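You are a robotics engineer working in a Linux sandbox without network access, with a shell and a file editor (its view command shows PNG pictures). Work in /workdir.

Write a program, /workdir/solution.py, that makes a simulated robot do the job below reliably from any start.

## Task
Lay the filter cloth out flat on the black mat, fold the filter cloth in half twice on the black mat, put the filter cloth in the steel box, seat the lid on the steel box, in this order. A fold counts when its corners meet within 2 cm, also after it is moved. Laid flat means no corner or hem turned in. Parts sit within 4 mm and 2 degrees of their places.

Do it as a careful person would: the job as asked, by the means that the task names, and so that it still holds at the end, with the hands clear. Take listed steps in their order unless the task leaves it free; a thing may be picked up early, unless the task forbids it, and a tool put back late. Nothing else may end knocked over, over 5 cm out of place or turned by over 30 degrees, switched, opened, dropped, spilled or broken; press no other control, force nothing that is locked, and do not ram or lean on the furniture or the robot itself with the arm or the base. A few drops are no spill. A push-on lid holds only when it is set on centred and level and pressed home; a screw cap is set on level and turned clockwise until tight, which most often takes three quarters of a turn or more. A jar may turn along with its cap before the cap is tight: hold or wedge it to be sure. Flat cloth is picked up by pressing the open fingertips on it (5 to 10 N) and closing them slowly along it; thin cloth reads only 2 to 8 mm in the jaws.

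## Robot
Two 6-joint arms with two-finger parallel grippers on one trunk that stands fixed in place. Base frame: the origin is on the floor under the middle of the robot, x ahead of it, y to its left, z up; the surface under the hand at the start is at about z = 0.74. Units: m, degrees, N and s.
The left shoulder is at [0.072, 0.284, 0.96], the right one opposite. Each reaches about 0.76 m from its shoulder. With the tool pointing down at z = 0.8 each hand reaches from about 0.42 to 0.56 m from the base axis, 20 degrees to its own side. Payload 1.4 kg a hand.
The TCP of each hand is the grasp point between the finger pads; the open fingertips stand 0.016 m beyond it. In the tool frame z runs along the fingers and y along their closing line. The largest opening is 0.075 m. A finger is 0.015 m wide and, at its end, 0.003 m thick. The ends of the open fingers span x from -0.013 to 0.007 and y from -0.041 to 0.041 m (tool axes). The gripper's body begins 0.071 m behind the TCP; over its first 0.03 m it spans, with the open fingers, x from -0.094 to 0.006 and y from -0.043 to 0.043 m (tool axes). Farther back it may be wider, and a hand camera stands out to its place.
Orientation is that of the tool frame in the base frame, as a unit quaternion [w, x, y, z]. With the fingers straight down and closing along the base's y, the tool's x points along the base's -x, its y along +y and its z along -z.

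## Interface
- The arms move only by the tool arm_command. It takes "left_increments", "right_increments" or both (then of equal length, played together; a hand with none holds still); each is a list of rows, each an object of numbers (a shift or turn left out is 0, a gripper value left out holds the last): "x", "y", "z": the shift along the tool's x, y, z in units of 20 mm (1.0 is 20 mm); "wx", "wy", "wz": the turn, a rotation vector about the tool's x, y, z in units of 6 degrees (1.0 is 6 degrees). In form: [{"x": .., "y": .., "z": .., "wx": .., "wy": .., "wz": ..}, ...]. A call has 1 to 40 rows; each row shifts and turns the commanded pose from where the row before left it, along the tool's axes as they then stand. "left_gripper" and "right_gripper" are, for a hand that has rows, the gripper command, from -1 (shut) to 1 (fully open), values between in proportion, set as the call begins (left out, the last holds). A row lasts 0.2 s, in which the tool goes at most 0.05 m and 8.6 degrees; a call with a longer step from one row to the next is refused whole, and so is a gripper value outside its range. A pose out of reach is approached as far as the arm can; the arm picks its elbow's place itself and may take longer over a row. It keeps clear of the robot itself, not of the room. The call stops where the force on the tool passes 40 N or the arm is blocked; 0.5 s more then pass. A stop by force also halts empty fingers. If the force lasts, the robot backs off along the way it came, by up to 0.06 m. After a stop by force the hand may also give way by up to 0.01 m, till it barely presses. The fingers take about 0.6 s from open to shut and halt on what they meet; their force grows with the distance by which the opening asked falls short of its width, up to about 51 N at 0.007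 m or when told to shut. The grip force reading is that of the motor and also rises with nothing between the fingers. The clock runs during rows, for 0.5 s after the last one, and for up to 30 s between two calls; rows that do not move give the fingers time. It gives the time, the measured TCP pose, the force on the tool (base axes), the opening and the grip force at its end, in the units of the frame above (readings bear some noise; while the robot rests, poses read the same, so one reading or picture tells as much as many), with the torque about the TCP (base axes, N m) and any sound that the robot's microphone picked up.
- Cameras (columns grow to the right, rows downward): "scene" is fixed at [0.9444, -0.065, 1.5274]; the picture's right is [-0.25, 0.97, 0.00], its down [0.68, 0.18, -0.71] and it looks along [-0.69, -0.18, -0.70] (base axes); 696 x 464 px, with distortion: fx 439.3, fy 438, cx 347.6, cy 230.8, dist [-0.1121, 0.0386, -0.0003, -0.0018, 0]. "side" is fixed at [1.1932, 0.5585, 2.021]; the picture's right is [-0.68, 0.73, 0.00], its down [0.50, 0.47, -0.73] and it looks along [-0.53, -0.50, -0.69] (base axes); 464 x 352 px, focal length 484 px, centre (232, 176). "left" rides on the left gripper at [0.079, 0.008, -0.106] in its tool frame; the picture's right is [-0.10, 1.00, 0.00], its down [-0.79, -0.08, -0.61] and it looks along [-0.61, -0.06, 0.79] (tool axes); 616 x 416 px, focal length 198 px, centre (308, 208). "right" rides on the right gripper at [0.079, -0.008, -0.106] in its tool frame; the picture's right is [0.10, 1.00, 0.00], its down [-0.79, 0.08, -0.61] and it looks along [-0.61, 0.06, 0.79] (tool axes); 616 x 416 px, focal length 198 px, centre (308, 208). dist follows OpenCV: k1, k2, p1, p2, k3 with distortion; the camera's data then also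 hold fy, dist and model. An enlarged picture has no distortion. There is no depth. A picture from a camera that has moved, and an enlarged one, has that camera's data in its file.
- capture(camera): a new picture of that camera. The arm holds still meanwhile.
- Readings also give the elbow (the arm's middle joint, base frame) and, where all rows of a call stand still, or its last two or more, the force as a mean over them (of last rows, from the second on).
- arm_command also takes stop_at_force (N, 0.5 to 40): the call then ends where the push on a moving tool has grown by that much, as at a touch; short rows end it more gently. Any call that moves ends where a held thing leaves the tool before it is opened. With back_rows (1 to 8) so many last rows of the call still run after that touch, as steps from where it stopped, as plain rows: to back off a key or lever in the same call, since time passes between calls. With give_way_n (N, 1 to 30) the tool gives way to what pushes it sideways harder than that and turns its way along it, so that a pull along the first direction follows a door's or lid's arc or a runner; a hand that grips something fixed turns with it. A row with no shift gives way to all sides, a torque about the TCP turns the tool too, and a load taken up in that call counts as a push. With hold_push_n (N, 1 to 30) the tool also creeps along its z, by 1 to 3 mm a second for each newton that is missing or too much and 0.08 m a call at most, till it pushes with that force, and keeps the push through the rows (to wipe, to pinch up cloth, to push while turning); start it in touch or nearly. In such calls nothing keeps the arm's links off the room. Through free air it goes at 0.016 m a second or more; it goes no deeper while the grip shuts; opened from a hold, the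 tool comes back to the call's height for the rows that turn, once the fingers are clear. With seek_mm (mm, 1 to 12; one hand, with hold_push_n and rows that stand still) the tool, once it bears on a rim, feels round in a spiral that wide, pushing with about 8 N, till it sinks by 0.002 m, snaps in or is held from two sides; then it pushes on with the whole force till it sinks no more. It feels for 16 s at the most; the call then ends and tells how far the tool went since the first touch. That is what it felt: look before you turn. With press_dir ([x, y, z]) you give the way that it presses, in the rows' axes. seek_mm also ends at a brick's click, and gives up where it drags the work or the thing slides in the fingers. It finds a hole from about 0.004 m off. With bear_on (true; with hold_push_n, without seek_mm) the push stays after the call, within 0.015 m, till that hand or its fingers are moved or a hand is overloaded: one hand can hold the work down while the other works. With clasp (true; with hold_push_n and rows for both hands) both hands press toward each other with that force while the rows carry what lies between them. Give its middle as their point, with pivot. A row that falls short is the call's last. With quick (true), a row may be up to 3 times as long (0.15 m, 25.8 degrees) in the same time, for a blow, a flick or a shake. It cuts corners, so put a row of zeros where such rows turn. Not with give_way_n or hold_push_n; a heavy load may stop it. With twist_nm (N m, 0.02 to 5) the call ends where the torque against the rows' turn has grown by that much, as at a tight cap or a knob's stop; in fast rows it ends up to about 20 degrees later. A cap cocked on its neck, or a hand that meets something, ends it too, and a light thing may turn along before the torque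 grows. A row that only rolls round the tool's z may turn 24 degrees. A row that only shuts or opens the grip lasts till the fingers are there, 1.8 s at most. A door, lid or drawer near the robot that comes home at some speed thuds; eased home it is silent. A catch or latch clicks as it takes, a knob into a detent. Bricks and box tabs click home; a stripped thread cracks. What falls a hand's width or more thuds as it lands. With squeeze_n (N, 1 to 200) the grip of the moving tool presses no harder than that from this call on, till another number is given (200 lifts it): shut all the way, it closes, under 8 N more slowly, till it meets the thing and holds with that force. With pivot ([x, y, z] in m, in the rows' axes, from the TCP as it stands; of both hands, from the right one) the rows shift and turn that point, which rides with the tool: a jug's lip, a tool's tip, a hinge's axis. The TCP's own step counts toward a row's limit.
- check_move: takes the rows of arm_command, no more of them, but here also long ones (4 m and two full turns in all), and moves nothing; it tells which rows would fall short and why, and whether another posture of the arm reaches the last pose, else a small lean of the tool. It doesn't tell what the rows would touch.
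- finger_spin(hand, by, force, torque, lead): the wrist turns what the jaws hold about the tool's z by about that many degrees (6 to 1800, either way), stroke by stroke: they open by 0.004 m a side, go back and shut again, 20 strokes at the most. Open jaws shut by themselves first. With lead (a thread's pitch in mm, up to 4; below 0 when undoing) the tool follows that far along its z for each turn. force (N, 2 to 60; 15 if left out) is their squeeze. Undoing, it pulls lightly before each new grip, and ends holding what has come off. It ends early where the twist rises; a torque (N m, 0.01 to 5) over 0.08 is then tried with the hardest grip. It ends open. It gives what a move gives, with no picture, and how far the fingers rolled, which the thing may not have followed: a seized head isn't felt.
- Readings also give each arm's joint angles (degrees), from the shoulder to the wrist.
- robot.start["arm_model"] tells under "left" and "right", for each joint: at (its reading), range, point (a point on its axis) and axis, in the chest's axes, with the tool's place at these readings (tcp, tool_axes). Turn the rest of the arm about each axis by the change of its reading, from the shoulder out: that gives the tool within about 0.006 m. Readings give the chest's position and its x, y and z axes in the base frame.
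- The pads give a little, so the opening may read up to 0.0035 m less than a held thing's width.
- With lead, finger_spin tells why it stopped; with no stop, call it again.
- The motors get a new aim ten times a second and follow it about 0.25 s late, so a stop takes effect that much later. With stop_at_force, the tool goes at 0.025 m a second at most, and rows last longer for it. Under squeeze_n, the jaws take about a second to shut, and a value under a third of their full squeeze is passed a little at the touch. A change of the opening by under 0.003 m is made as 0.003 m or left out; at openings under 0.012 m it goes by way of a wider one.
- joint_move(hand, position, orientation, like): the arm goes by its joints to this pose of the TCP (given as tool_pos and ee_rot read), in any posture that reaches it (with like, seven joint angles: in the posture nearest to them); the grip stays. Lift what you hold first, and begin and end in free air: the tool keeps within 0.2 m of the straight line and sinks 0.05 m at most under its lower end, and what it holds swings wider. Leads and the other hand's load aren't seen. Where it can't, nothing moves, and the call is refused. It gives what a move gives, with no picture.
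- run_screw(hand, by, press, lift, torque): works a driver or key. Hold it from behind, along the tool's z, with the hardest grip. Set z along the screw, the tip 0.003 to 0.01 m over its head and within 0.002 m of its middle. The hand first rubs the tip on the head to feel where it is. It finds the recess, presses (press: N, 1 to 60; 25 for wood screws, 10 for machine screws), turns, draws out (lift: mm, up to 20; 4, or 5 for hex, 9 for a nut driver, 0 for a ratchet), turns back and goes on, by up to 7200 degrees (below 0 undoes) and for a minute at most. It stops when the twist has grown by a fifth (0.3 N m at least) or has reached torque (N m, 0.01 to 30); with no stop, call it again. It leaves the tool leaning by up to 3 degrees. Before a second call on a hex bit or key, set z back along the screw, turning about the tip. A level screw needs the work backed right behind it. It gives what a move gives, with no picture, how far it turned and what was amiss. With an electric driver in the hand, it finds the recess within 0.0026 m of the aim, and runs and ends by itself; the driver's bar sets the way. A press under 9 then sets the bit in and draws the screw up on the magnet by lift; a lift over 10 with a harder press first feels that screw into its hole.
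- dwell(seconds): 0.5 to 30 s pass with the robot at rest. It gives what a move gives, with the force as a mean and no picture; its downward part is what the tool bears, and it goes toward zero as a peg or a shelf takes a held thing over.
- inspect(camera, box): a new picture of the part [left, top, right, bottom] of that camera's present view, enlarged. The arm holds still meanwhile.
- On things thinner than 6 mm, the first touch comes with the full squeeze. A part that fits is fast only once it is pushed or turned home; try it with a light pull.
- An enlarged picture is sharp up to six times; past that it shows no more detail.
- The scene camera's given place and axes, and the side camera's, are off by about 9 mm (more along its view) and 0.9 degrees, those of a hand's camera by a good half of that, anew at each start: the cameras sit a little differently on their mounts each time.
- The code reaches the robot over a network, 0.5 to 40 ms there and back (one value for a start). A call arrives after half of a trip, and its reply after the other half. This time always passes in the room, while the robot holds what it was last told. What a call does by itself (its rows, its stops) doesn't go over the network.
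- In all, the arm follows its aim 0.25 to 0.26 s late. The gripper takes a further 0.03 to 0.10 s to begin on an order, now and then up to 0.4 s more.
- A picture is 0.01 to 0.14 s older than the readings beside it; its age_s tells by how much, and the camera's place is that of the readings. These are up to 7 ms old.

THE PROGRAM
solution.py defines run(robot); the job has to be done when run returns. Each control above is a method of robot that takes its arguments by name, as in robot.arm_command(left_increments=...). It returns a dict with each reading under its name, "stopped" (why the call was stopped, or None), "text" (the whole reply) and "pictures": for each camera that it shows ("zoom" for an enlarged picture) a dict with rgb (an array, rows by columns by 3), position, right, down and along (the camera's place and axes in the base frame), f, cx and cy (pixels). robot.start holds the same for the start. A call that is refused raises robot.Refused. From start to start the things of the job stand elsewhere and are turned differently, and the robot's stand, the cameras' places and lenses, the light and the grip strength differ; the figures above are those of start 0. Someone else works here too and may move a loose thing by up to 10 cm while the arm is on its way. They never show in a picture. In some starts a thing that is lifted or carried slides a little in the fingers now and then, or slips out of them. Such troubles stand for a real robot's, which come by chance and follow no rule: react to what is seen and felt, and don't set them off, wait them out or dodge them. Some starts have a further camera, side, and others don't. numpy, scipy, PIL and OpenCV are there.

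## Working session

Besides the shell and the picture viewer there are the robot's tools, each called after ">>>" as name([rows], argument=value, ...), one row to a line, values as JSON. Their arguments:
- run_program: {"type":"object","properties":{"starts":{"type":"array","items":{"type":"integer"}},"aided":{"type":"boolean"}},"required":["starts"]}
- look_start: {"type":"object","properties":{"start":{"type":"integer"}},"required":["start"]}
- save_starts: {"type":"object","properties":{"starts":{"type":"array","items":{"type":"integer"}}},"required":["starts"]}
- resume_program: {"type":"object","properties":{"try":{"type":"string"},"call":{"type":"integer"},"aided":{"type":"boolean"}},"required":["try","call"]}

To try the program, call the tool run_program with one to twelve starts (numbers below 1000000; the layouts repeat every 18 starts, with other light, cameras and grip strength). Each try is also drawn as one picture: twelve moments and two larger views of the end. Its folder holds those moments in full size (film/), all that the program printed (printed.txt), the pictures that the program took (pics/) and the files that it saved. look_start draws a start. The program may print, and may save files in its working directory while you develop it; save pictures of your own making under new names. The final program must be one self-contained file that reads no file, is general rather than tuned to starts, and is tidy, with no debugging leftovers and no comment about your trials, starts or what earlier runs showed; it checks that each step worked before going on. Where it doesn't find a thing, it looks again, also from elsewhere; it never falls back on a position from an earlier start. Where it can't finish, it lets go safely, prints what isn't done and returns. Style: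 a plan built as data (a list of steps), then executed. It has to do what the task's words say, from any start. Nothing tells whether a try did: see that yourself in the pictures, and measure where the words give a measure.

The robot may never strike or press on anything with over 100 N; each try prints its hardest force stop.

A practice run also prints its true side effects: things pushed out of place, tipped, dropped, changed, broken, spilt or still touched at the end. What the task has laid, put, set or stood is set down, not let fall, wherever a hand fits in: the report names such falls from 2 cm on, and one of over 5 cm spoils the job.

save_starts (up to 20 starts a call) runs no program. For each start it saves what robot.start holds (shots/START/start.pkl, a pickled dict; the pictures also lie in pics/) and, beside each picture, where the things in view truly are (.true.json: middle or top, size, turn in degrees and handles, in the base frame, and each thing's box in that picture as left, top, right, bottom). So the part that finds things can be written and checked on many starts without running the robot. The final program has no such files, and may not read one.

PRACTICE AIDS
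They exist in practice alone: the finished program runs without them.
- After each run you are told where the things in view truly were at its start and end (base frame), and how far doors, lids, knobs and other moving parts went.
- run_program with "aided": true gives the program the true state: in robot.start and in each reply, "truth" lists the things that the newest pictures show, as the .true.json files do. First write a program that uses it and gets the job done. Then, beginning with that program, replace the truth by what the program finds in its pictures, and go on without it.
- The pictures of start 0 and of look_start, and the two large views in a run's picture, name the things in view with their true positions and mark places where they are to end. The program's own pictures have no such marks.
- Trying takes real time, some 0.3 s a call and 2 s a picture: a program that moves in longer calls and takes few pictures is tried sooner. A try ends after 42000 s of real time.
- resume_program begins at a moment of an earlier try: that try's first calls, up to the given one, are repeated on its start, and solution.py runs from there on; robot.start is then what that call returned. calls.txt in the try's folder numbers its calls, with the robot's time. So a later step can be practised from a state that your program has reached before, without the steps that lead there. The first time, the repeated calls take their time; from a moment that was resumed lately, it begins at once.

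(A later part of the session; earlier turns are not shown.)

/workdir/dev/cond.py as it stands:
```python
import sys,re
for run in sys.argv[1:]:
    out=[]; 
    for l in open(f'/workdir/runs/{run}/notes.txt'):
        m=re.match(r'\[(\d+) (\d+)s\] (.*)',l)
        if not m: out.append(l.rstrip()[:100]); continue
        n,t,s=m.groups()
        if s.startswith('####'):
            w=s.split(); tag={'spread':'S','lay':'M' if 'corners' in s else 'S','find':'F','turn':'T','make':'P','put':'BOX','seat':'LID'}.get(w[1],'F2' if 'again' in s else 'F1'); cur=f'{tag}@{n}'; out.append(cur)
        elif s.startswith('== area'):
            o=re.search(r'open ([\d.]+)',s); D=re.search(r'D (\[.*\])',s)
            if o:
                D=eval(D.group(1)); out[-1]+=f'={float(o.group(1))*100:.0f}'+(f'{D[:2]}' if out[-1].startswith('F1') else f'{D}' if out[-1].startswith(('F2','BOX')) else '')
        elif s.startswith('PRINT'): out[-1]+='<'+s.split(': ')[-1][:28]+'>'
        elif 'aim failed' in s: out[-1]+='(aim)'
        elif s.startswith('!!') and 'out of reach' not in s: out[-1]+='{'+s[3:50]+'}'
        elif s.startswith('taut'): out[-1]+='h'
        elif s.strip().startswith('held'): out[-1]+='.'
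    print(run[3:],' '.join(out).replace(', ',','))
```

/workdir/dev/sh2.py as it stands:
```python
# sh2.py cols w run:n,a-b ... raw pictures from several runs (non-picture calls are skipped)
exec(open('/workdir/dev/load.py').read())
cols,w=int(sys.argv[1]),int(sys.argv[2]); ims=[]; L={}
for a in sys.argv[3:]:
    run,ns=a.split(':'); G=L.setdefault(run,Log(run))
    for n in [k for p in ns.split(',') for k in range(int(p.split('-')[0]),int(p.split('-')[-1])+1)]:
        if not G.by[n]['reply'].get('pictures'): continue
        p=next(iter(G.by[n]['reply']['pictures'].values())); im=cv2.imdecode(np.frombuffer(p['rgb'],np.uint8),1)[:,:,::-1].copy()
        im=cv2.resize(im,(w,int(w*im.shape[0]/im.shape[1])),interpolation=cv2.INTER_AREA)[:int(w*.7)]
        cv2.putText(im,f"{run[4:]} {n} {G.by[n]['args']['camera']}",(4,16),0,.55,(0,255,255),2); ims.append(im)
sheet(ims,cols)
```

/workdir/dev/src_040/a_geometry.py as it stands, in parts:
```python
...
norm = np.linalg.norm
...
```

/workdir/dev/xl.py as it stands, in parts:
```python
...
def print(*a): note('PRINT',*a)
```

```bash
cd /workdir; python3 dev/cond.py $(ls runs|grep ^040) | cut -c1-260; cat > dev/an102.py <<'E'
# packet history: spread of the four tips at each snap
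import sys,re,numpy as np
for run in sys.argv[1:]:
    tag=''; order=None; F=None
    print('##',run)
    for l in open(f'/workdir/runs/{run}/notes.txt'):
        if '####' in l: tag=l.split('#### ')[1].strip(); continue
        m=re.search(r' limp .* hem (-?1)',l)
        if m:
            side=int(m[1]); near=F[:,0]<F[:,0].mean(); bottom=(F[:,1]-F[:,1].mean())*side<0
            order=[int(np.flatnonzero((near==a)&(bottom==b))[0]) for a,b in((1,1),(1,0),(0,0),(0,1))]
        if tag.startswith('put') and 'swept' in l: print('   ',l.strip())
        m=re.search(r'(== area|snap \w+).*?(\[\[.*?\]\])',l)
        if not m: continue
        kind,C,n=m[1],np.array(eval(m[2]),float),l.split(']')[0][1:]
        if order and (tag.startswith('fold the cloth in half again') and kind[0]=='=' or tag.startswith('put')):
            P=C[order]; Q=P-P.mean(0); pic=re.search(r'pic(\d+)',l)
            a=45 if kind=='snap laid' or tag.startswith('put second') and kind[0]=='=' else 135
            u=np.array([np.cos(np.radians(a)),np.sin(np.radians(a)),0]); v=np.cross([0,0,1],u)
            D=max(np.linalg.norm(a-b) for a in P for b in P); Dxy=max(np.linalg.norm((a-b)[:2]) for a in P for b in P)
            print(f'  {n:9} {tag[:10]:10} {kind:12}',pic[0] if pic else '      ','out',(Q@u).round().astype(int),'lat',(Q@v).round().astype(int),'z',P[:,2].astype(int),f'D {D:.0f} xy {Dxy:.0f}',re.search(r' w \[.*',l)[0] if pic else '')
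        if kind[0]=='=': F=C
E
python3 dev/an102.py $(ls runs|grep ^040)
```

```text
_start145 F@12=28 S@26.=30 S@47.=51 S@68..h=52 S@97..h=80 S@130..h=98 F1@174=50[8,9] F2@238..=25[5,7,8,8,8,12] BOX@271.=27[13,14,15,17,20,22]
_start146 F@12=27 S@26.=48 S@47..h=56 S@78..h=98 M@122.=97 T@164..h=99 F1@209=50[5,23] F2@263....=27[8,9,10,13,15,15] BOX@324.=27[5,25,25,43,62,62]
_start148 F@12=27 S@26.=39 S@47..h=54 S@77..h=98 M@122.=99 M@159.=99 S@180..h=100 T@227..h=99 F1@274=50[6,17] F2@337....=27[6,7,10,13,19,22] BOX@404.=26[12,18,27,45,55,69]
_start149 F@12=29 S@26.=43 S@47..h=72 S@76..h=98 M@121.=98 F1@163=50[9,12] F2@223..=26[6,7,7,9,9,11] BOX@255.=25[10,26,35,40,43,47]
_start151 F@12=30 S@26.=46 S@47..h=83 S@77..h=99 M@121.=100 M@163.=99 S@184..h=100 M@231.=100 F1@268=51[5,12] F2@322..=26[4,8,11,11,11,11] BOX@354.=17[26,39,62,76,103,127]
_start152 F@12=28 S@26.=32 S@47...h=81 S@92..h=99 M@136.=100 F1@173{stopped in row 3 (right hand): the held thing l}=50[3,19] F2@255..=26[7,8,11,15,22,23] BOX@288.=19[25,27,35,42,45,47]
_start154 F@12=27 S@26.=33 S@47..h=52 S@76..h=99 M@121.=98 F1@159=51[6,13] F2@223..=26[12,12,13,15,21,27] BOX@256.=19[4,28,29,35,37,40]
_start156 F@12=28 S@26.=39 S@47..h=72 S@76..h=98 M@120.=99 F1@157=51[4,8] F2@215...=26[4,12,12,14,14,18] BOX@269.=28[9,18,51,55,55,62] BOX@305.=26[16,45,49,51,90,98] LID@334=27
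_start157 F@12=25 S@26.=36 S@47..{stopped in row 3 (left hand): the held thing le}..=35 S@99..h=60 S@127..h=46 S@158..h=98 M@205.=98 F1@250=51[4,15] F2@301..=25[7,8,9,10,17,18] BOX@334.=26[20,21,25,37,39,58]
_start158 F@12=29 S@26.=38 S@50..h=86 S@82..h=100 M@129.=99 M@166.=99 M@206..h=98 M@250.=99 S@276...h=99 M@339.=100 F1@376=51[5,5] F2@438..=27[6,9,12,13,18,19] BOX@471.=24[8,17,24,24,25,26]
_start160 F@12=29 S@26.=31 S@47.=43 S@69..h=99 M@113.=100 F1@150{stopped in row 3 (left hand): the held thing le}=50[4,18] F2@227..<a layer was left behind>=49[20,22,301,302,307,309] S@257..h=56 S@287..h=41 S@321.=32 S@343..h=95 S@372..h=92 S@401..h=99
_start161 F@12=29 S@26.=48 S@47..h=66 S@76..(aim)=68 S@103...h=63 S@145..h=99 F1@190=51[10,12] F2@252..=26[9,10,10,11,13,18] BOX@288.=19[20,30,44,60,61,89]
## 040_start145
  271 324s  fold the c == area             out [-2 -2  2  2] lat [-1 -3  4  0] z [ 1  6  6 12] D 12 xy 8 
    [279 338s]   swept w36 lag 3 z0.9
  285 339s  put first  snap taken   pic283 out [ 0  0  2 -2] lat [-1 -2  5 -2] z [ 1  5  7 11] D 10 xy 7  w [180, 36]
  289 344s  put first  snap hanging pic287 out [-18  -1   3  16] lat [-4  2  5 -3] z [76 75 81 92] D 38 xy 34  w [180, 36]
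  293 352s  put first  snap laid    pic291 out [-13   6   7   0] lat [-8 -3 11  1] z [12 26 17 22] D 28 xy 28  w [180, 34]
  298 363s  put first  snap onmat   pic296 out [-10   6   5  -2] lat [-2 -4 11 -6] z [ 6  1  1 13] D 22 xy 20  w [180, 34]
  307 370s  put first  == area             out [-10   6   5  -1] lat [-1 -4 11 -6] z [ 6  1  1 13] D 22 xy 19 
## 040_start146
  324 354s  fold the c == area             out [-1 -3  4 -1] lat [ 1 -6  5  0] z [ 3  3  9 16] D 15 xy 13 
    [332 368s]   swept w43 lag 2 z1.1
  338 369s  put first  snap taken   pic336 out [ 3  1  0 -4] lat [ 3 -5  3 -2] z [ 4  3 12 16] D 14 xy 8  w [176, 43]
  342 374s  put first  snap hanging pic340 out [ -6 -13   6  13] lat [-22   2  10   9] z [ 86  87  96 100] D 39 xy 36  w [176, 43]
  346 382s  put first  snap laid    pic344 out [-6  6  1 -1] lat [-27  -6  20  13] z [14  3 11 18] D 47 xy 47  w [176, 40]
  351 395s  put first  snap onmat   pic349 out [-4  8 -3 -1] lat [-41  -1  21  20] z [ 9  1  9 13] D 62 xy 62  w [176, 40]
  360 402s  put first  == area             out [-5  7 -2  0] lat [-41  -1  21  21] z [ 9  1  9 13] D 62 xy 62 
## 040_start148
  404 443s  fold the c == area             out [ 0 -4  3  1] lat [ 1 -8 13 -6] z [7 3 5 5] D 22 xy 22 
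    [412 457s]   swept w33 lag 1 z0.5
  418 458s  put first  snap taken   pic416 out [ 2 -2  1 -2] lat [ 2 -8 14 -8] z [6 3 7 5] D 22 xy 21  w [185, 33]
  422 463s  put first  snap hanging pic420 out [-25  -8  28   4] lat [-18  -7  25   1] z [76 77 84 96] D 69 xy 68  w [185, 33]
  426 472s  put first  snap laid    pic424 out [ 3 10 -7 -5] lat [-26 -11  40  -2] z [12 11 22 11] D 67 xy 67  w [185, 31]
  431 483s  put first  snap onmat   pic429 out [ 1  4 -3 -2] lat [-28  -2  40 -11] z [10  7 24  4] D 69 xy 68  w [185, 31]
  440 491s  put first  == area             out [ 1  4 -3 -2] lat [-28  -2  41 -11] z [10  7 20  3] D 69 xy 69 
## 040_start149
  255 274s  fold the c == area             out [-4  3  0  1] lat [ 3  1  1 -4] z [ 5  6 15 10] D 11 xy 8 
    [263 287s]   swept w35 lag 6 z1.8
  269 288s  put first  snap taken   pic267 out [-3  3  0  0] lat [ 2  0  1 -4] z [ 5  6 15 10] D 10 xy 7  w [175, 37]
  273 293s  put first  snap hanging pic271 out [-20  -7   7  20] lat [-7 -1  9 -1] z [81 77 92 96] D 43 xy 40  w [175, 35]
  277 301s  put first  snap laid    pic275 out [-5  7 -4  2] lat [-18  -6  19   4] z [17 20 13 13] D 37 xy 37  w [175, 32]
  282 313s  put first  snap onmat   pic280 out [-30  17   3  10] lat [ -6 -10  20  -4] z [ 6  1 10  4] D 47 xy 47  w [175, 35]
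  291 320s  put first  == area             out [-30  17   3  10] lat [ -7 -10  21  -3] z [ 6  1 10  4] D 47 xy 47 
## 040_start151
  354 371s  fold the c == area             out [-1 -5  5  1] lat [ 2  1  4 -6] z [ 4  4  8 11] D 11 xy 11 
    [365 392s]   swept w44 lag 11 z6.7
  371 393s  put first  snap taken   pic369 out [-3 -6  7  2] lat [ 3  2  1 -6] z [ 5  5  9 11] D 14 xy 13  w [181, 44]
  375 398s  put first  snap hanging pic373 out [-13  -2   8   7] lat [ 7 -1 -6  0] z [ 98 105 108 125] D 34 xy 25  w [181, 44]
  379 407s  put first  snap laid    pic377 out [20 -2 -9 -9] lat [-19  -9   9  19] z [26 42 48 52] D 54 xy 48  w [181, 41]
  384 420s  put first  snap onmat   pic382 out [ 42  16 -18 -39] lat [ 62  -6 -20 -36] z [10  1 16  8] D 127 xy 127  w [181, 41]
  393 428s  put first  == area             out [ 39  16 -18 -38] lat [ 65  -7 -21 -37] z [10  1 15  9] D 127 xy 127 
## 040_start152
  288 315s  fold the c == area             out [ 3 -3  3 -3] lat [-14   0   7   7] z [1 2 9 4] D 23 xy 21 
    [296 329s]   swept w34 lag 13 z9.8
  302 330s  put first  snap taken   pic300 out [ 3 -2  3 -4] lat [-14   0   7   7] z [ 1  2 10  5] D 23 xy 21  w [179, 34]
  306 335s  put first  snap hanging pic304 out [-10  -9  13   5] lat [-18  -4  10  12] z [85 74 88 89] D 36 xy 36  w [179, 34]
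  310 344s  put first  snap laid    pic308 out [ 3  0 -5  2] lat [-10  -5   9   6] z [41 50 58 63] D 27 xy 20  w [179, 31]
  315 357s  put first  snap onmat   pic313 out [ 19  11 -18 -12] lat [-21  27   8 -14] z [6 1 8 1] D 48 xy 48  w [179, 30]
  324 365s  put first  == area             out [ 16  11 -18 -10] lat [-18  26   7 -15] z [6 1 8 1] D 47 xy 47 
## 040_start154
  256 285s  fold the c == area             out [  5 -15  11  -1] lat [-1 -1  1  1] z [ 1  6 11 11] D 27 xy 27 
    [264 299s]   swept w28 lag 14 z7.7
  270 300s  put first  snap taken   pic268 out [  6 -14  12  -4] lat [-1  0  1  1] z [ 1  6 11 10] D 27 xy 26  w [183, 28]
  274 306s  put first  snap hanging pic272 out [-22   1  11  10] lat [ -9  18 -15   6] z [73 71 85 86] D 37 xy 35  w [183, 28]
  278 314s  put first  snap laid    pic276 out [ 53 -13 -19 -21] lat [ 10 -18   5   3] z [17 35 18 28] D 75 xy 74  w [183, 25]
  283 327s  put first  snap onmat   pic281 out [17 -1 -9 -7] lat [  2 -27   8  16] z [16 11  5  1] D 45 xy 44  w [183, 25]
  292 335s  put first  == area             out [ 17   1 -10  -8] lat [  5 -26   9  12] z [14 13  4  1] D 40 xy 39 
## 040_start156
  269 301s  fold the c == area             out [ 1  7 -4 -4] lat [-2 -3  3  2] z [ 1 12 18 14] D 18 xy 13 
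    [277 315s]   swept w30 lag 4 z0.5
  283 316s  put first  snap taken   pic281 out [ 3  8 -6 -5] lat [-2 -3  4  1] z [ 1 12 16 13] D 19 xy 16  w [182, 30]
  287 321s  put first  snap hanging pic285 out [-27   4  13  10] lat [-12 -14  12  15] z [66 65 79 92] D 52 xy 46  w [182, 30]
  291 329s  put first  snap laid    pic289 out [ 16  18 -14 -20] lat [-18 -15   9  23] z [ 3  3 27 23] D 58 xy 54  w [182, 30]
  296 341s  put first  snap onmat   pic294 out [ -2  16  -3 -11] lat [-26 -27  25  28] z [ 1  1  9 11] D 62 xy 61  w [182, 30]
  305 348s  put first  == area             out [ -3  15  -2 -10] lat [-26 -27  25  28] z [ 1  1  9 12] D 62 xy 61 
    [313 362s]   swept w32 lag 5 z-0.3
  319 363s  put second snap taken   pic317 out [ -2  16  -2 -11] lat [-27 -29  26  29] z [ 1  1  8 14] D 65 xy 64  w [182, 32]
  323 368s  put second snap hanging pic321 out [-21   5   6  10] lat [-21 -31  22  30] z [ 78  78  89 103] D 67 xy 62  w [182, 32]
  327 376s  put second snap laid    pic325 out [-10 -20  19  10] lat [ -7 -54  25  37] z [ 3  5 11 20] D 97 xy 96  w [182, 30]
  334 384s  put second == area             out [-10 -21  20  11] lat [ -7 -55  25  37] z [ 3  5 11 19] D 98 xy 97 
## 040_start157
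  334 374s  fold the c == area             out [ 5  1 -6  0] lat [-2 -7  8  1] z [ 8 12 17 13] D 18 xy 17 
    [342 387s]   swept w36 lag 2 z-0.4
  348 388s  put first  snap taken   pic346 out [ 5  2 -7  0] lat [-3 -7  9  1] z [ 8 12 17 13] D 18 xy 18  w [176, 35]
  352 393s  put first  snap hanging pic350 out [-21   0  14   7] lat [-2 -3  0  4] z [72 74 90 86] D 39 xy 35  w [176, 34]
  356 401s  put first  snap laid    pic354 out [  4   8 -10  -2] lat [-12   0  10   2] z [11 19 27 22] D 30 xy 26  w [176, 32]
  361 413s  put first  snap onmat   pic359 out [ 4 10 -7 -6] lat [-30  -6  27   8] z [ 9 11 15 16] D 58 xy 58  w [176, 32]
  370 420s  put first  == area             out [ 4  9 -7 -6] lat [-30  -6  28   8] z [ 9 11 14 16] D 58 xy 58 
## 040_start158
  471 477s  fold the c == area             out [ 4  5 -3 -6] lat [ 4 -3  2 -3] z [ 3  3 12 18] D 19 xy 12 
    [479 490s]   swept w31 lag 3 z2.4
  485 492s  put first  snap taken   pic483 out [ 5  6 -4 -7] lat [ 3 -2  3 -4] z [ 4  3 14 16] D 19 xy 14  w [179, 31]
  489 497s  put first  snap hanging pic487 out [-13   2  10   2] lat [-4 10  3 -9] z [74 73 85 93] D 28 xy 25  w [179, 31]
  493 505s  put first  snap laid    pic491 out [ 1 10 -4 -7] lat [ -3   4   9 -10] z [19 20 23 32] D 25 xy 22  w [179, 31]
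  498 516s  put first  snap onmat   pic496 out [-9 11 -1 -1] lat [ -9   8  13 -12] z [ 9  1 14 11] D 27 xy 26  w [179, 31]
  507 523s  put first  == area             out [-9 10  0 -1] lat [ -9   8  13 -11] z [ 9  1 13 11] D 26 xy 25 
## 040_start160
  257 293s  fold the c == area             out [ 101  117 -100 -118] lat [ 113   99 -111 -101] z [4 2 4 1] D 309 xy 309 
## 040_start161
  288 334s  fold the c == area             out [ 2 -4  0  1] lat [-9  1  8 -1] z [ 7  5  9 14] D 18 xy 18 
    [296 350s]   swept w42 lag 7 z6.6
  302 351s  put first  snap taken   pic300 out [ 4 -3  2 -2] lat [-8  3  7 -2] z [ 7  7  7 13] D 15 xy 15  w [179, 42]
  306 356s  put first  snap hanging pic304 out [ 0 -4  0  4] lat [-1  0 -2  3] z [ 83  81  95 108] D 28 xy 9  w [179, 38]
  310 365s  put first  snap laid    pic308 out [ 2  3 -2 -2] lat [-3 -2  1  4] z [43 46 52 53] D 13 xy 8  w [179, 38]
  315 378s  put first  snap onmat   pic313 out [ 18   3  -2 -19] lat [ 45 -37  -8   1] z [7 1 4 1] D 83 xy 83  w [179, 35]
  324 386s  put first  == area             out [ 14   5   0 -18] lat [ 49 -39 -10  -1] z [8 1 4 1] D 89 xy 89 
```

```bash
cd /workdir; python3 dev/sh2.py 5 370 040_start145:283,285,287,288,291 040_start146:336,338,340,341,344 040_start148:416,418,420,421,424 040_start156:281,283,285,286,289 040_start161:300,302,304,305,308 040_start154:268,270,272,273,276
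```

```text
(no output)
```

View /workdir/dev/t.png

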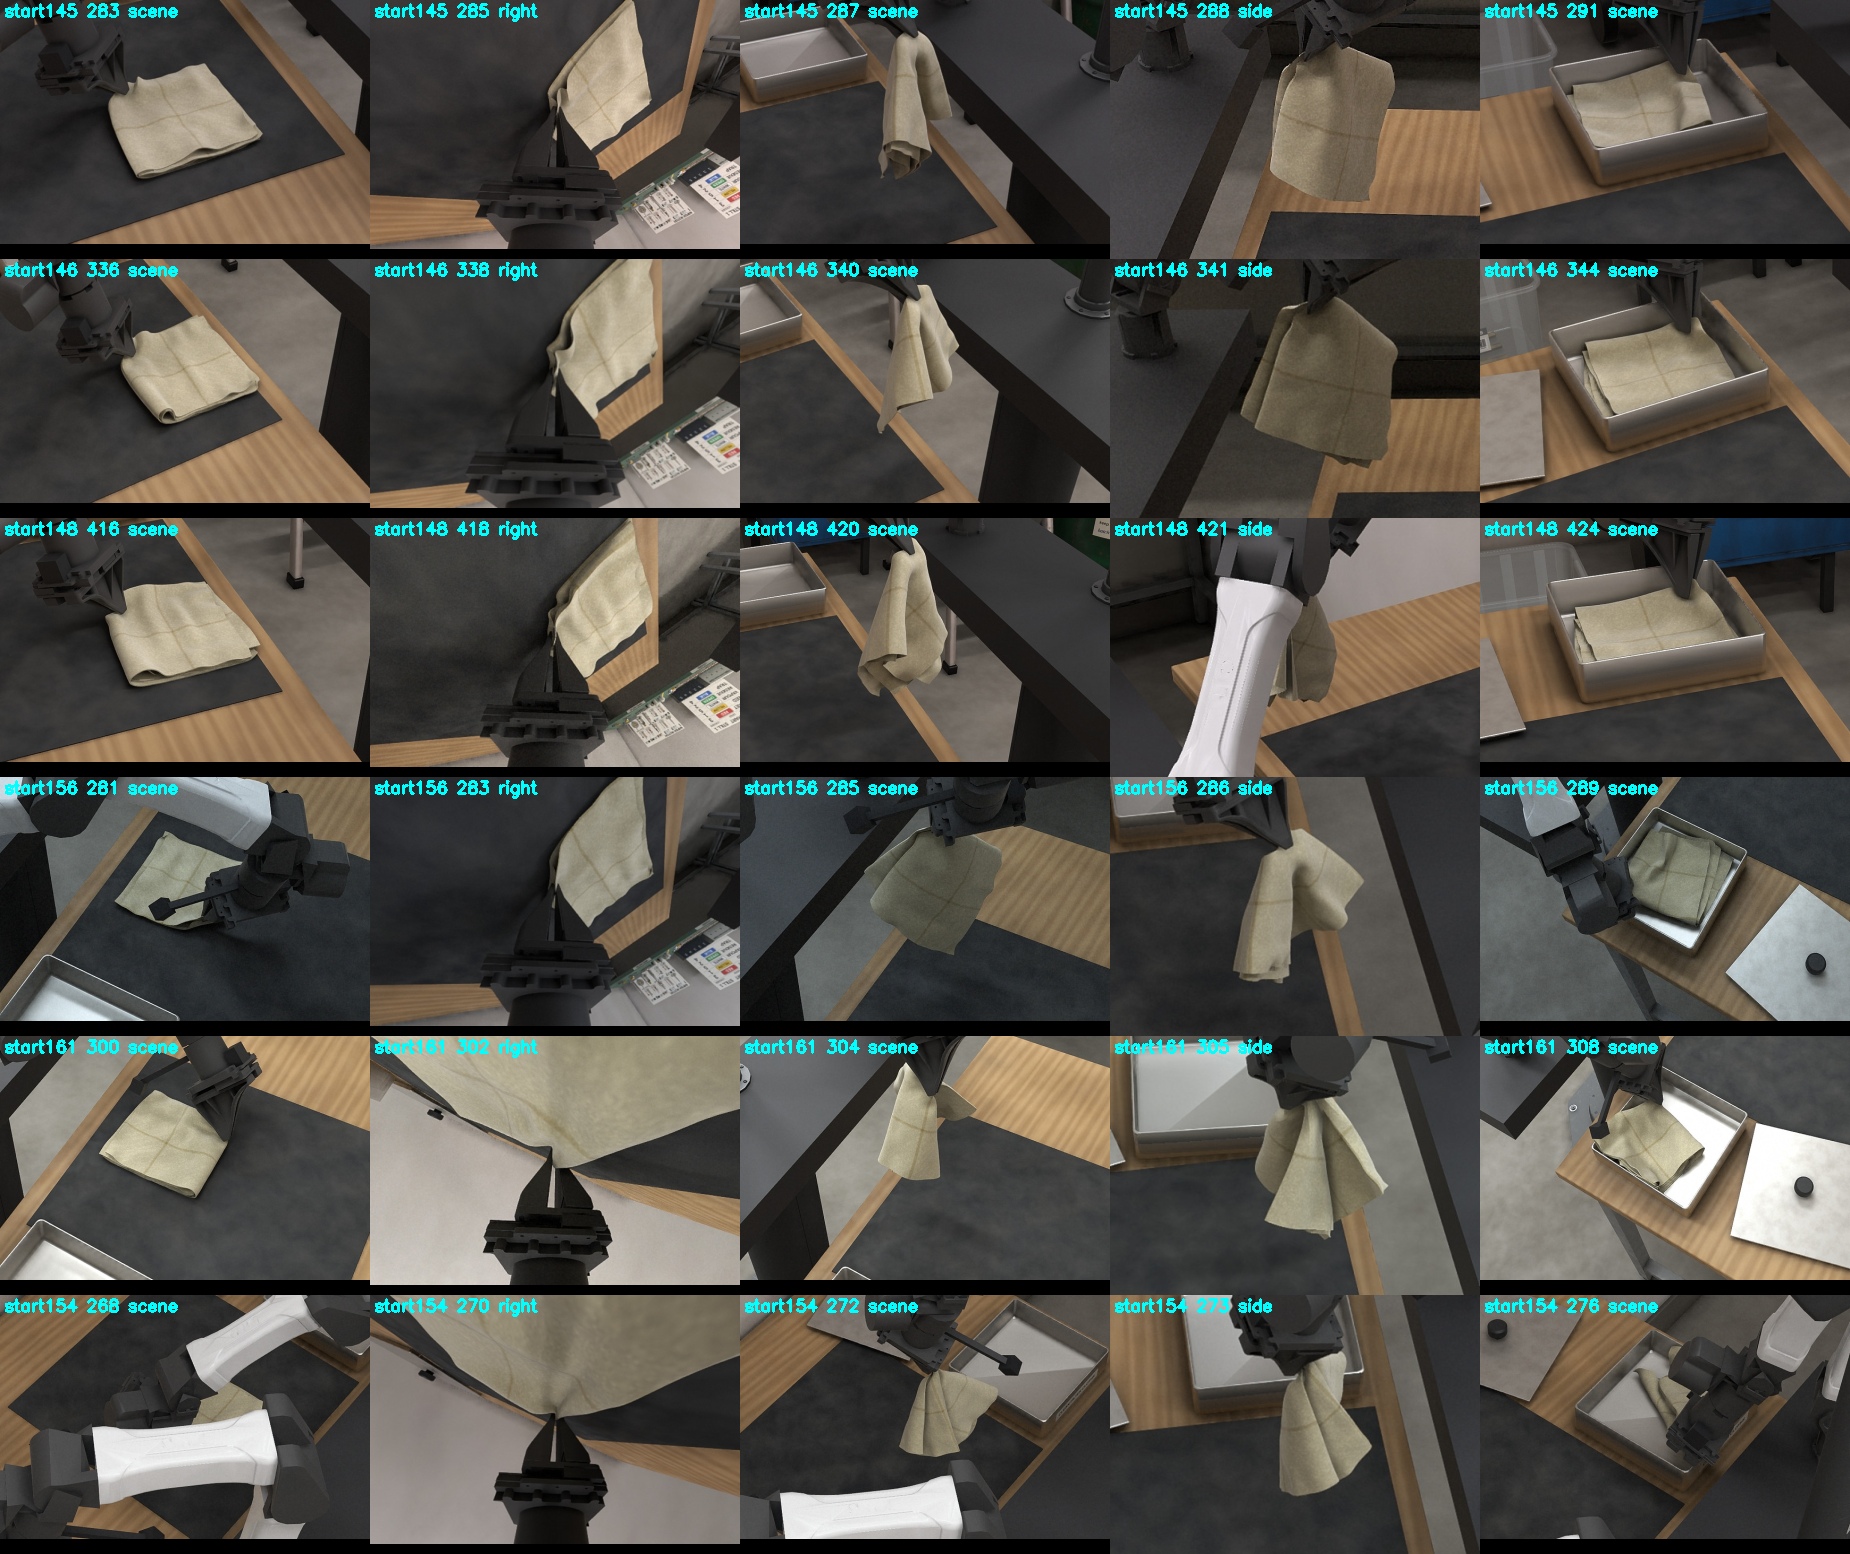

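```bash
cd /workdir; python3 dev/an60.py $(ls runs|grep -E '^0(39|40)') | grep -E '^##|F1  |F2  == |LEFT' | cut -c1-150
```

```text
## 039_start127 flat z [1 2 1 2] nbW hem 1 dD -2  False False 
  324 346s  F1  snap pres top-bottom (ahead,out,z) near [ 6  7 -1] far [ 0 -2  2] z [5 4 3 1] 
  339 360s  F1  == area   top-bottom (ahead,out,z) near [5 3 0] far [-1 -2  2] z [4 4 3 1] 
  372 393s  F2  == area   out [ 5  3 -5 -3] lat [ 3 -6  2  1] z [ 3  2 17 12] D 19 xy 11
## 039_start128 flat z [12  3  1  1] nbW hem 1 dD 7  False False 
  300 367s  F1  snap pres top-bottom (ahead,out,z) near [-12  18   0] far [-1  2  2] z [1 1 9 7] 
  317 383s  F1  == area   top-bottom (ahead,out,z) near [-13  13   0] far [-1  1  1] z [1 1 8 7] 
  350 416s  F2  == area   out [-12   6   8  -1] lat [ 3  1  1 -5] z [1 1 2 9] D 20 xy 20
     LEFT 363 0.09 False
## 039_start129 flat z [11  1  1  2] nbW hem 1 dD 6  False False 
  368 438s  F1  snap pres top-bottom (ahead,out,z) near [-5 18  2] far [ -3 -17   1] z [1 3 2 1] 
  383 451s  F1  == area   top-bottom (ahead,out,z) near [-6 15  2] far [ -3 -17   1] z [1 3 2 1] 
     LEFT 400 0.09 False
  416 484s  F2  == area   out [-6  8  0 -1] lat [-1 -8  8  2] z [ 1  3 21 21] D 25 xy 18
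     LEFT 429 0.09 False
## 039_start130 flat z [1 1 1 1] nbW hem 1 dD 8  False False 
  154 189s  F1  snap pres top-bottom (ahead,out,z) near [4 9 0] far [-1 -8  2] z [1 1 3 1] 
  173 207s  F1  == area   top-bottom (ahead,out,z) near [4 9 0] far [-1 -8  2] z [1 1 3 1] 
  209 242s  F2  == area   out [ 1  3  0 -4] lat [ 3 -6  5 -2] z [ 1  2 11 10] D 15 xy 12
     LEFT 222 0.30 True
## 039_start130 flat z [9 1 9 6] nbW hem 1 dD 8  False False 
  833 894s  F1  snap pres top-bottom (ahead,out,z) near [-10  14   0] far [-4 -9 11] z [ 1  1 12  1] 
  849 908s  F1  == area   top-bottom (ahead,out,z) near [-12   9   0] far [-4 -9 11] z [ 1  1 12  1] 
## 039_start131 flat z [5 1 5 1] nbW hem -1 dD 13  True True 
  167 194s  F1  snap pres top-bottom (ahead,out,z) near [-1 -1  2] far [-3 -3  0] z [5 7 9 9] 
  182 207s  F1  == area   top-bottom (ahead,out,z) near [-3 -3  0] far [-3 -3  0] z [7 7 9 9] 
     LEFT 202 0.10 False
  218 244s  F2  == area   out [ 0 -4  6 -2] lat [ 0  1  2 -3] z [3 4 4 9] D 10 xy 10
## 039_start132 flat z [12  1  9 11] nbW hem -1 dD 12  True True 
  355 383s  F1  snap pres top-bottom (ahead,out,z) near [-8  5  1] far [-16   9   7] z [ 1  2 11  4] 
  370 396s  F1  == area   top-bottom (ahead,out,z) near [-11  -2   0] far [-18   9   7] z [ 1  1 11  4] 
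     LEFT 407 0.14 True
  417 450s  F2  == area   out [ 111  114  -92 -133] lat [ 106   88 -102  -92] z [1 1 1 1] D 314 xy 314
## 039_start132 flat z [ 1 11  3  6] nbW hem -1 dD 4  True True 
  679 750s  F1  snap pres top-bottom (ahead,out,z) near [8 6 5] far [  2 -18   3] z [ 7 12  4  1] 
  695 765s  F1  == area   top-bottom (ahead,out,z) near [5 1 4] far [  1 -17   2] z [ 8 12  3  1] 
     LEFT 717 0.10 False
  733 804s  F2  == area   out [ -4 -10   5   9] lat [ -4 -13  15   2] z [ 6  8  9 10] D 31 xy 31
## 039_start134 flat z [1 9 1 7] nbW hem 1 dD 5  False False 
  247 276s  F1  snap pres top-bottom (ahead,out,z) near [1 4 6] far [-7 -5  2] z [ 9 15  3  1] 
  265 293s  F1  == area   top-bottom (ahead,out,z) near [0 3 6] far [-7 -5  2] z [ 9 15  3  1] 
  298 326s  F2  == area   out [ 2  0 -2  1] lat [ 2 -2  0  0] z [ 7  6 11 16] D 10 xy 4
     LEFT 311 0.30 True
## 039_start135 flat z [ 1  3  1 14] nbW hem -1 dD -4  True True 
  193 236s  F1  snap pres top-bottom (ahead,out,z) near [2 3 2] far [-3 -1  2] z [3 5 4 2] 
  209 250s  F1  == area   top-bottom (ahead,out,z) near [2 0 2] far [-3 -1  2] z [3 5 4 2] 
  242 284s  F2  == area   out [ 4  7 -6 -5] lat [-3 -3  2  4] z [ 2  4 14  7] D 17 xy 14
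     LEFT 255 0.16 False
## 039_start137 flat z [1 4 1 1] nbW hem -1 dD 2  True True 
  226 275s  F1  snap pres top-bottom (ahead,out,z) near [5 4 1] far [-3  2  1] z [2 3 2 1] 
  242 289s  F1  == area   top-bottom (ahead,out,z) near [5 3 0] far [-3  2  0] z [3 3 1 1] 
  277 325s  F2  == area   out [ 0 -1  0  1] lat [-4 -7  8  3] z [ 1  3 12 11] D 17 xy 14
     LEFT 293 0.12 False
## 039_start139 flat z [ 7 10  1  0] nbW hem -1 dD 7  True True 
  256 298s  F1  snap pres top-bottom (ahead,out,z) near [ 4  7 10] far [-13 -10   2] z [ 1 11  3  1] 
  271 312s  F1  == area   top-bottom (ahead,out,z) near [ 3  2 12] far [-13 -10   2] z [ 1 13  3  1] 
  304 345s  F2  == area   out [ 2  8 -8 -2] lat [-1 -4  1  4] z [ 1  6  8 11] D 17 xy 17
     LEFT 317 0.12 False
## 039_start140 flat z [10  4  7  1] nbW hem -1 dD -38  True True 
  332 400s  F1  snap pres top-bottom (ahead,out,z) near [3 1 6] far [ 3 15 17] z [ 1  7 34 17] 
  346 413s  F1  == area   top-bottom (ahead,out,z) near [ 1 -3  7] far [ 3 16 16] z [ 1  8 33 17] 
  393 461s  F2  == area   out [ 0  1  3 -4] lat [ 1  0  1 -1] z [1 2 4 7] D 8 xy 7
     LEFT 406 0.11 False
## 039_start142 flat z [13  2  1  1] nbW hem 1 dD 2  False False 
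  323 337s  F1  snap pres top-bottom (ahead,out,z) near [-2  4  3] far [-9  7 -3] z [6 9 1 4] 
  339 352s  F1  == area   top-bottom (ahead,out,z) near [-1  4  2] far [-9  7 -3] z [7 9 1 4] 
  372 385s  F2  == area   out [ 4  6 -5 -5] lat [ 2  0 -5  3] z [ 5  7 13  9] D 14 xy 13
## 040_start145 flat z [5 1 9 1] nbW hem 1 dD 5  False False 
  220 274s  F1  snap pres top-bottom (ahead,out,z) near [0 7 8] far [-4 -4  6] z [ 1  9 12  6] 
  238 291s  F1  == area   top-bottom (ahead,out,z) near [-1  1  8] far [-5 -4  6] z [ 1  9 12  6] 
  271 324s  F2  == area   out [-2 -2  2  2] lat [-1 -3  4  0] z [ 1  6  6 12] D 12 xy 8
## 040_start146 flat z [4 1 1 2] nbW hem 1 dD 3  False False 
  247 271s  F1  snap pres top-bottom (ahead,out,z) near [4 7 1] far [ -3 -24  -1] z [6 7 3 4] 
  263 286s  F1  == area   top-bottom (ahead,out,z) near [2 4 1] far [ -4 -23  -1] z [5 6 3 4] 
  324 354s  F2  == area   out [-1 -3  4 -1] lat [ 1 -6  5  0] z [ 3  3  9 16] D 15 xy 13
## 040_start148 flat z [0 2 1 1] nbW hem 1 dD -3  False False 
  320 356s  F1  snap pres top-bottom (ahead,out,z) near [ 4  7 -4] far [  7 -15  -7] z [ 9  5  3 10] 
  337 372s  F1  == area   top-bottom (ahead,out,z) near [ 4  4 -2] far [  6 -14  -7] z [ 8  6  3 10] 
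  404 443s  F2  == area   out [ 0 -4  3  1] lat [ 1 -8 13 -6] z [7 3 5 5] D 22 xy 22
## 040_start149 flat z [4 1 1 8] nbW hem 1 dD 6  False False 
  209 230s  F1  snap pres top-bottom (ahead,out,z) near [-4  8  5] far [ -3 -11   3] z [ 7 12  4  1] 
  223 242s  F1  == area   top-bottom (ahead,out,z) near [-5  6  5] far [ -5 -11   3] z [ 7 12  4  1] 
  255 274s  F2  == area   out [-4  3  0  1] lat [ 3  1  1 -4] z [ 5  6 15 10] D 11 xy 8
## 040_start151 flat z [2 2 6 2] nbW hem -1 dD 2  True True 
  306 324s  F1  snap pres top-bottom (ahead,out,z) near [3 7 2] far [-4 -9  7] z [6 8 8 1] 
  322 339s  F1  == area   top-bottom (ahead,out,z) near [2 3 4] far [-5 -9  7] z [5 9 8 1] 
  354 371s  F2  == area   out [ 2  1  4 -6] lat [-1 -5  5  1] z [ 4  4  8 11] D 11 xy 11
## 040_start152 flat z [8 6 3 2] nbW hem -1 dD 6  True True 
  239 265s  F1  snap pres top-bottom (ahead,out,z) near [-11  16   4] far [ 0 -2  2] z [1 5 4 2] 
  255 280s  F1  == area   top-bottom (ahead,out,z) near [-12  14   4] far [-1 -2  2] z [1 5 4 2] 
  288 315s  F2  == area   out [-14   0   7   7] lat [ 3 -3  3 -3] z [1 2 9 4] D 23 xy 21
## 040_start154 flat z [ 8 10  1  2] nbW hem -1 dD -6  True True 
  205 232s  F1  snap pres top-bottom (ahead,out,z) near [ 4  6 10] far [ 4 -4  0] z [ 1 11  1  1] 
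  223 250s  F1  == area   top-bottom (ahead,out,z) near [ 5  6 10] far [ 4 -4  0] z [ 1 11  1  1] 
  256 285s  F2  == area   out [-1 -1  1  1] lat [  5 -15  11  -1] z [ 1  6 11 11] D 27 xy 27
## 040_start156 flat z [9 1 2 1] nbW hem 1 dD 9  False False 
  199 224s  F1  snap pres top-bottom (ahead,out,z) near [-3  8  8] far [ 0 -3  3] z [1 9 4 1] 
  215 239s  F1  == area   top-bottom (ahead,out,z) near [-5  4  4] far [-1 -3  3] z [1 5 4 1] 
  269 301s  F2  == area   out [ 1  7 -4 -4] lat [-2 -3  3  2] z [ 1 12 18 14] D 18 xy 13
## 040_start157 flat z [ 8 11  1  5] nbW hem 1 dD -12  False False 
  284 323s  F1  snap pres top-bottom (ahead,out,z) near [ 7 -3 15] far [ 2 -4  0] z [ 7 22  1  1] 
  301 339s  F1  == area   top-bottom (ahead,out,z) near [ 5 -5 13] far [ 1 -4  0] z [ 7 20  1  1] 
  334 374s  F2  == area   out [ 5  1 -6  0] lat [-2 -7  8  1] z [ 8 12 17 13] D 18 xy 17
## 040_start158 flat z [5 1 4 2] nbW hem 1 dD 7  False False 
  422 429s  F1  snap pres top-bottom (ahead,out,z) near [-4 13  0] far [-3 -4  1] z [9 9 7 6] 
  438 444s  F1  == area   top-bottom (ahead,out,z) near [-1  4  2] far [-3 -4  0] z [6 8 7 7] 
  471 477s  F2  == area   out [ 4  5 -3 -6] lat [ 4 -3  2 -3] z [ 3  3 12 18] D 19 xy 12
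## 040_start160 flat z [1 1 3 3] nbW hem 1 dD -5  False False 
  212 245s  F1  snap pres top-bottom (ahead,out,z) near [-8 21 -2] far [ 4 -2  3] z [ 3  1 10  7] 
  227 259s  F1  == area   top-bottom (ahead,out,z) near [-8 16 -1] far [ 3 -1  3] z [ 3  2 10  7] 
     LEFT 247 0.19 True
  257 293s  F2  == area   out [ 101  117 -100 -118] lat [ 113   99 -111 -101] z [4 2 4 1] D 309 xy 309
## 040_start161 flat z [1 1 8 1] nbW hem -1 dD 12  True True 
  236 282s  F1  snap pres top-bottom (ahead,out,z) near [-3 13  0] far [-5 -3  9] z [ 9  9 11  2] 
  252 296s  F1  == area   top-bottom (ahead,out,z) near [-2 12  0] far [-4 -3  9] z [10 10 11  2] 
  288 334s  F2  == area   out [-9  1  8 -1] lat [ 2 -4  0  1] z [ 7  5  9 14] D 18 xy 18
```

```bash
cd /workdir; ls; ls src dev | head -400 | tr '\n' ' '; wc -l src/*; ls runs | tail -30
```

```text
dev
pics
runs
shots
solution.py
src
start0
dev: an1.py an10.py an100.py an101.py an102.py an11.py an12.py an13.py an14.py an15.py an16.py an17.py an18.py an19.py an2.py an20.py an21.py an22.py an23.py an24.py an25.py an26.py an27.py an28.py an29.py an3.py an30.py an31.py an32.py an33.py an34.py an35.py an36.py an37.py an38.py an4.py an40.py an41.py an42.py an43.py an44.py an45.py an46.py an47.py an48.py an49.py an5.py an50.py an51.py an52.py an53.py an54.py an55.py an56.py an57.py an58.py an59.py an6.py an60.py an61.py an62.py an63.py an64.py an65.py an66.py an67.py an68.py an69.py an7.py an70.py an71.py an72.py an73.py an74.py an75.py an76.py an77.py an78.py an79.py an8.py an80.py an81.py an82.py an83.py an84.py an85.py an86.py an87.py an88.py an89.py an9.py an90.py an91.py an92.py an93.py an94.py an95.py an96.py an97.py an98.py an99.py base0.py build.py caldata.pkl calls.py calres.pkl cond.py dry.py dry15.py dry16.py dry18.py dry19.py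 dry20.py dry21.py e1.py ed.py f1feas.py f2l.py f2views.pkl fake.py harness.py k1.py k2.py k3.py k4.py k5.py k6.py k7.py k8.py kin.py last.sh lay.py limits.pkl load.py m_scene0.png m_scene1.png m_scene2.png mean_left.png mean_right.png mont.py multi.pkl open_a.pkl open_b.pkl open_c.pkl p1.py p2.py p3.py pl.py pl2.py pn.py q1.py q2.py q3.py q4.py q5.py q6.py sh.py sh2.py sol_030.py solution_x17.py src_026 src_029 src_030 src_032 src_033 src_034 src_035 src_036 src_037 src_038 src_039 src_040 src_corner_folds src_hang_f2 t.png t1.png t2.png tile.py tips.pkl tk.py tk2.py vis0.py x1.py x10.py x11.py x12.py x13.py x14.py x15.py x16.py x17.py x18.py x19.py x2.py x20.py x21.py x22.py x23.py x24.py x25.py x3.py x4.py x5.py x6.py x7.py x8.py x9.py xc.py xh.py xk.py xl.py xp.py xs.py  src: a_geometry.py b_pictures.py c_survey.py d_motion.py e_setup.py f_cloth_vision.py f_steel_vision.py g_cloth_hands.py h_cloth_steps.py i_box.py j_lid.py y_job.py z_run.py    150 src/a_geometry.py
   173 src/b_pictures.py
   167 src/c_survey.py
   378 src/d_motion.py
    53 src/e_setup.py
   188 src/f_cloth_vision.py
   173 src/f_steel_vision.py
   330 src/g_cloth_hands.py
   448 src/h_cloth_steps.py
    60 src/i_box.py
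   228 src/j_lid.py
   104 src/y_job.py
    11 src/z_run.py
  2463 total
038_start117
038_start119
038_start120
038_start122
038_start124
038_start125
039_start127
039_start128
039_start129
039_start130
039_start131
039_start132
039_start134
039_start135
039_start137
039_start139
039_start140
039_start142
040_start145
040_start146
040_start148
040_start149
040_start151
040_start152
040_start154
040_start156
040_start157
040_start158
040_start160
040_start161
```

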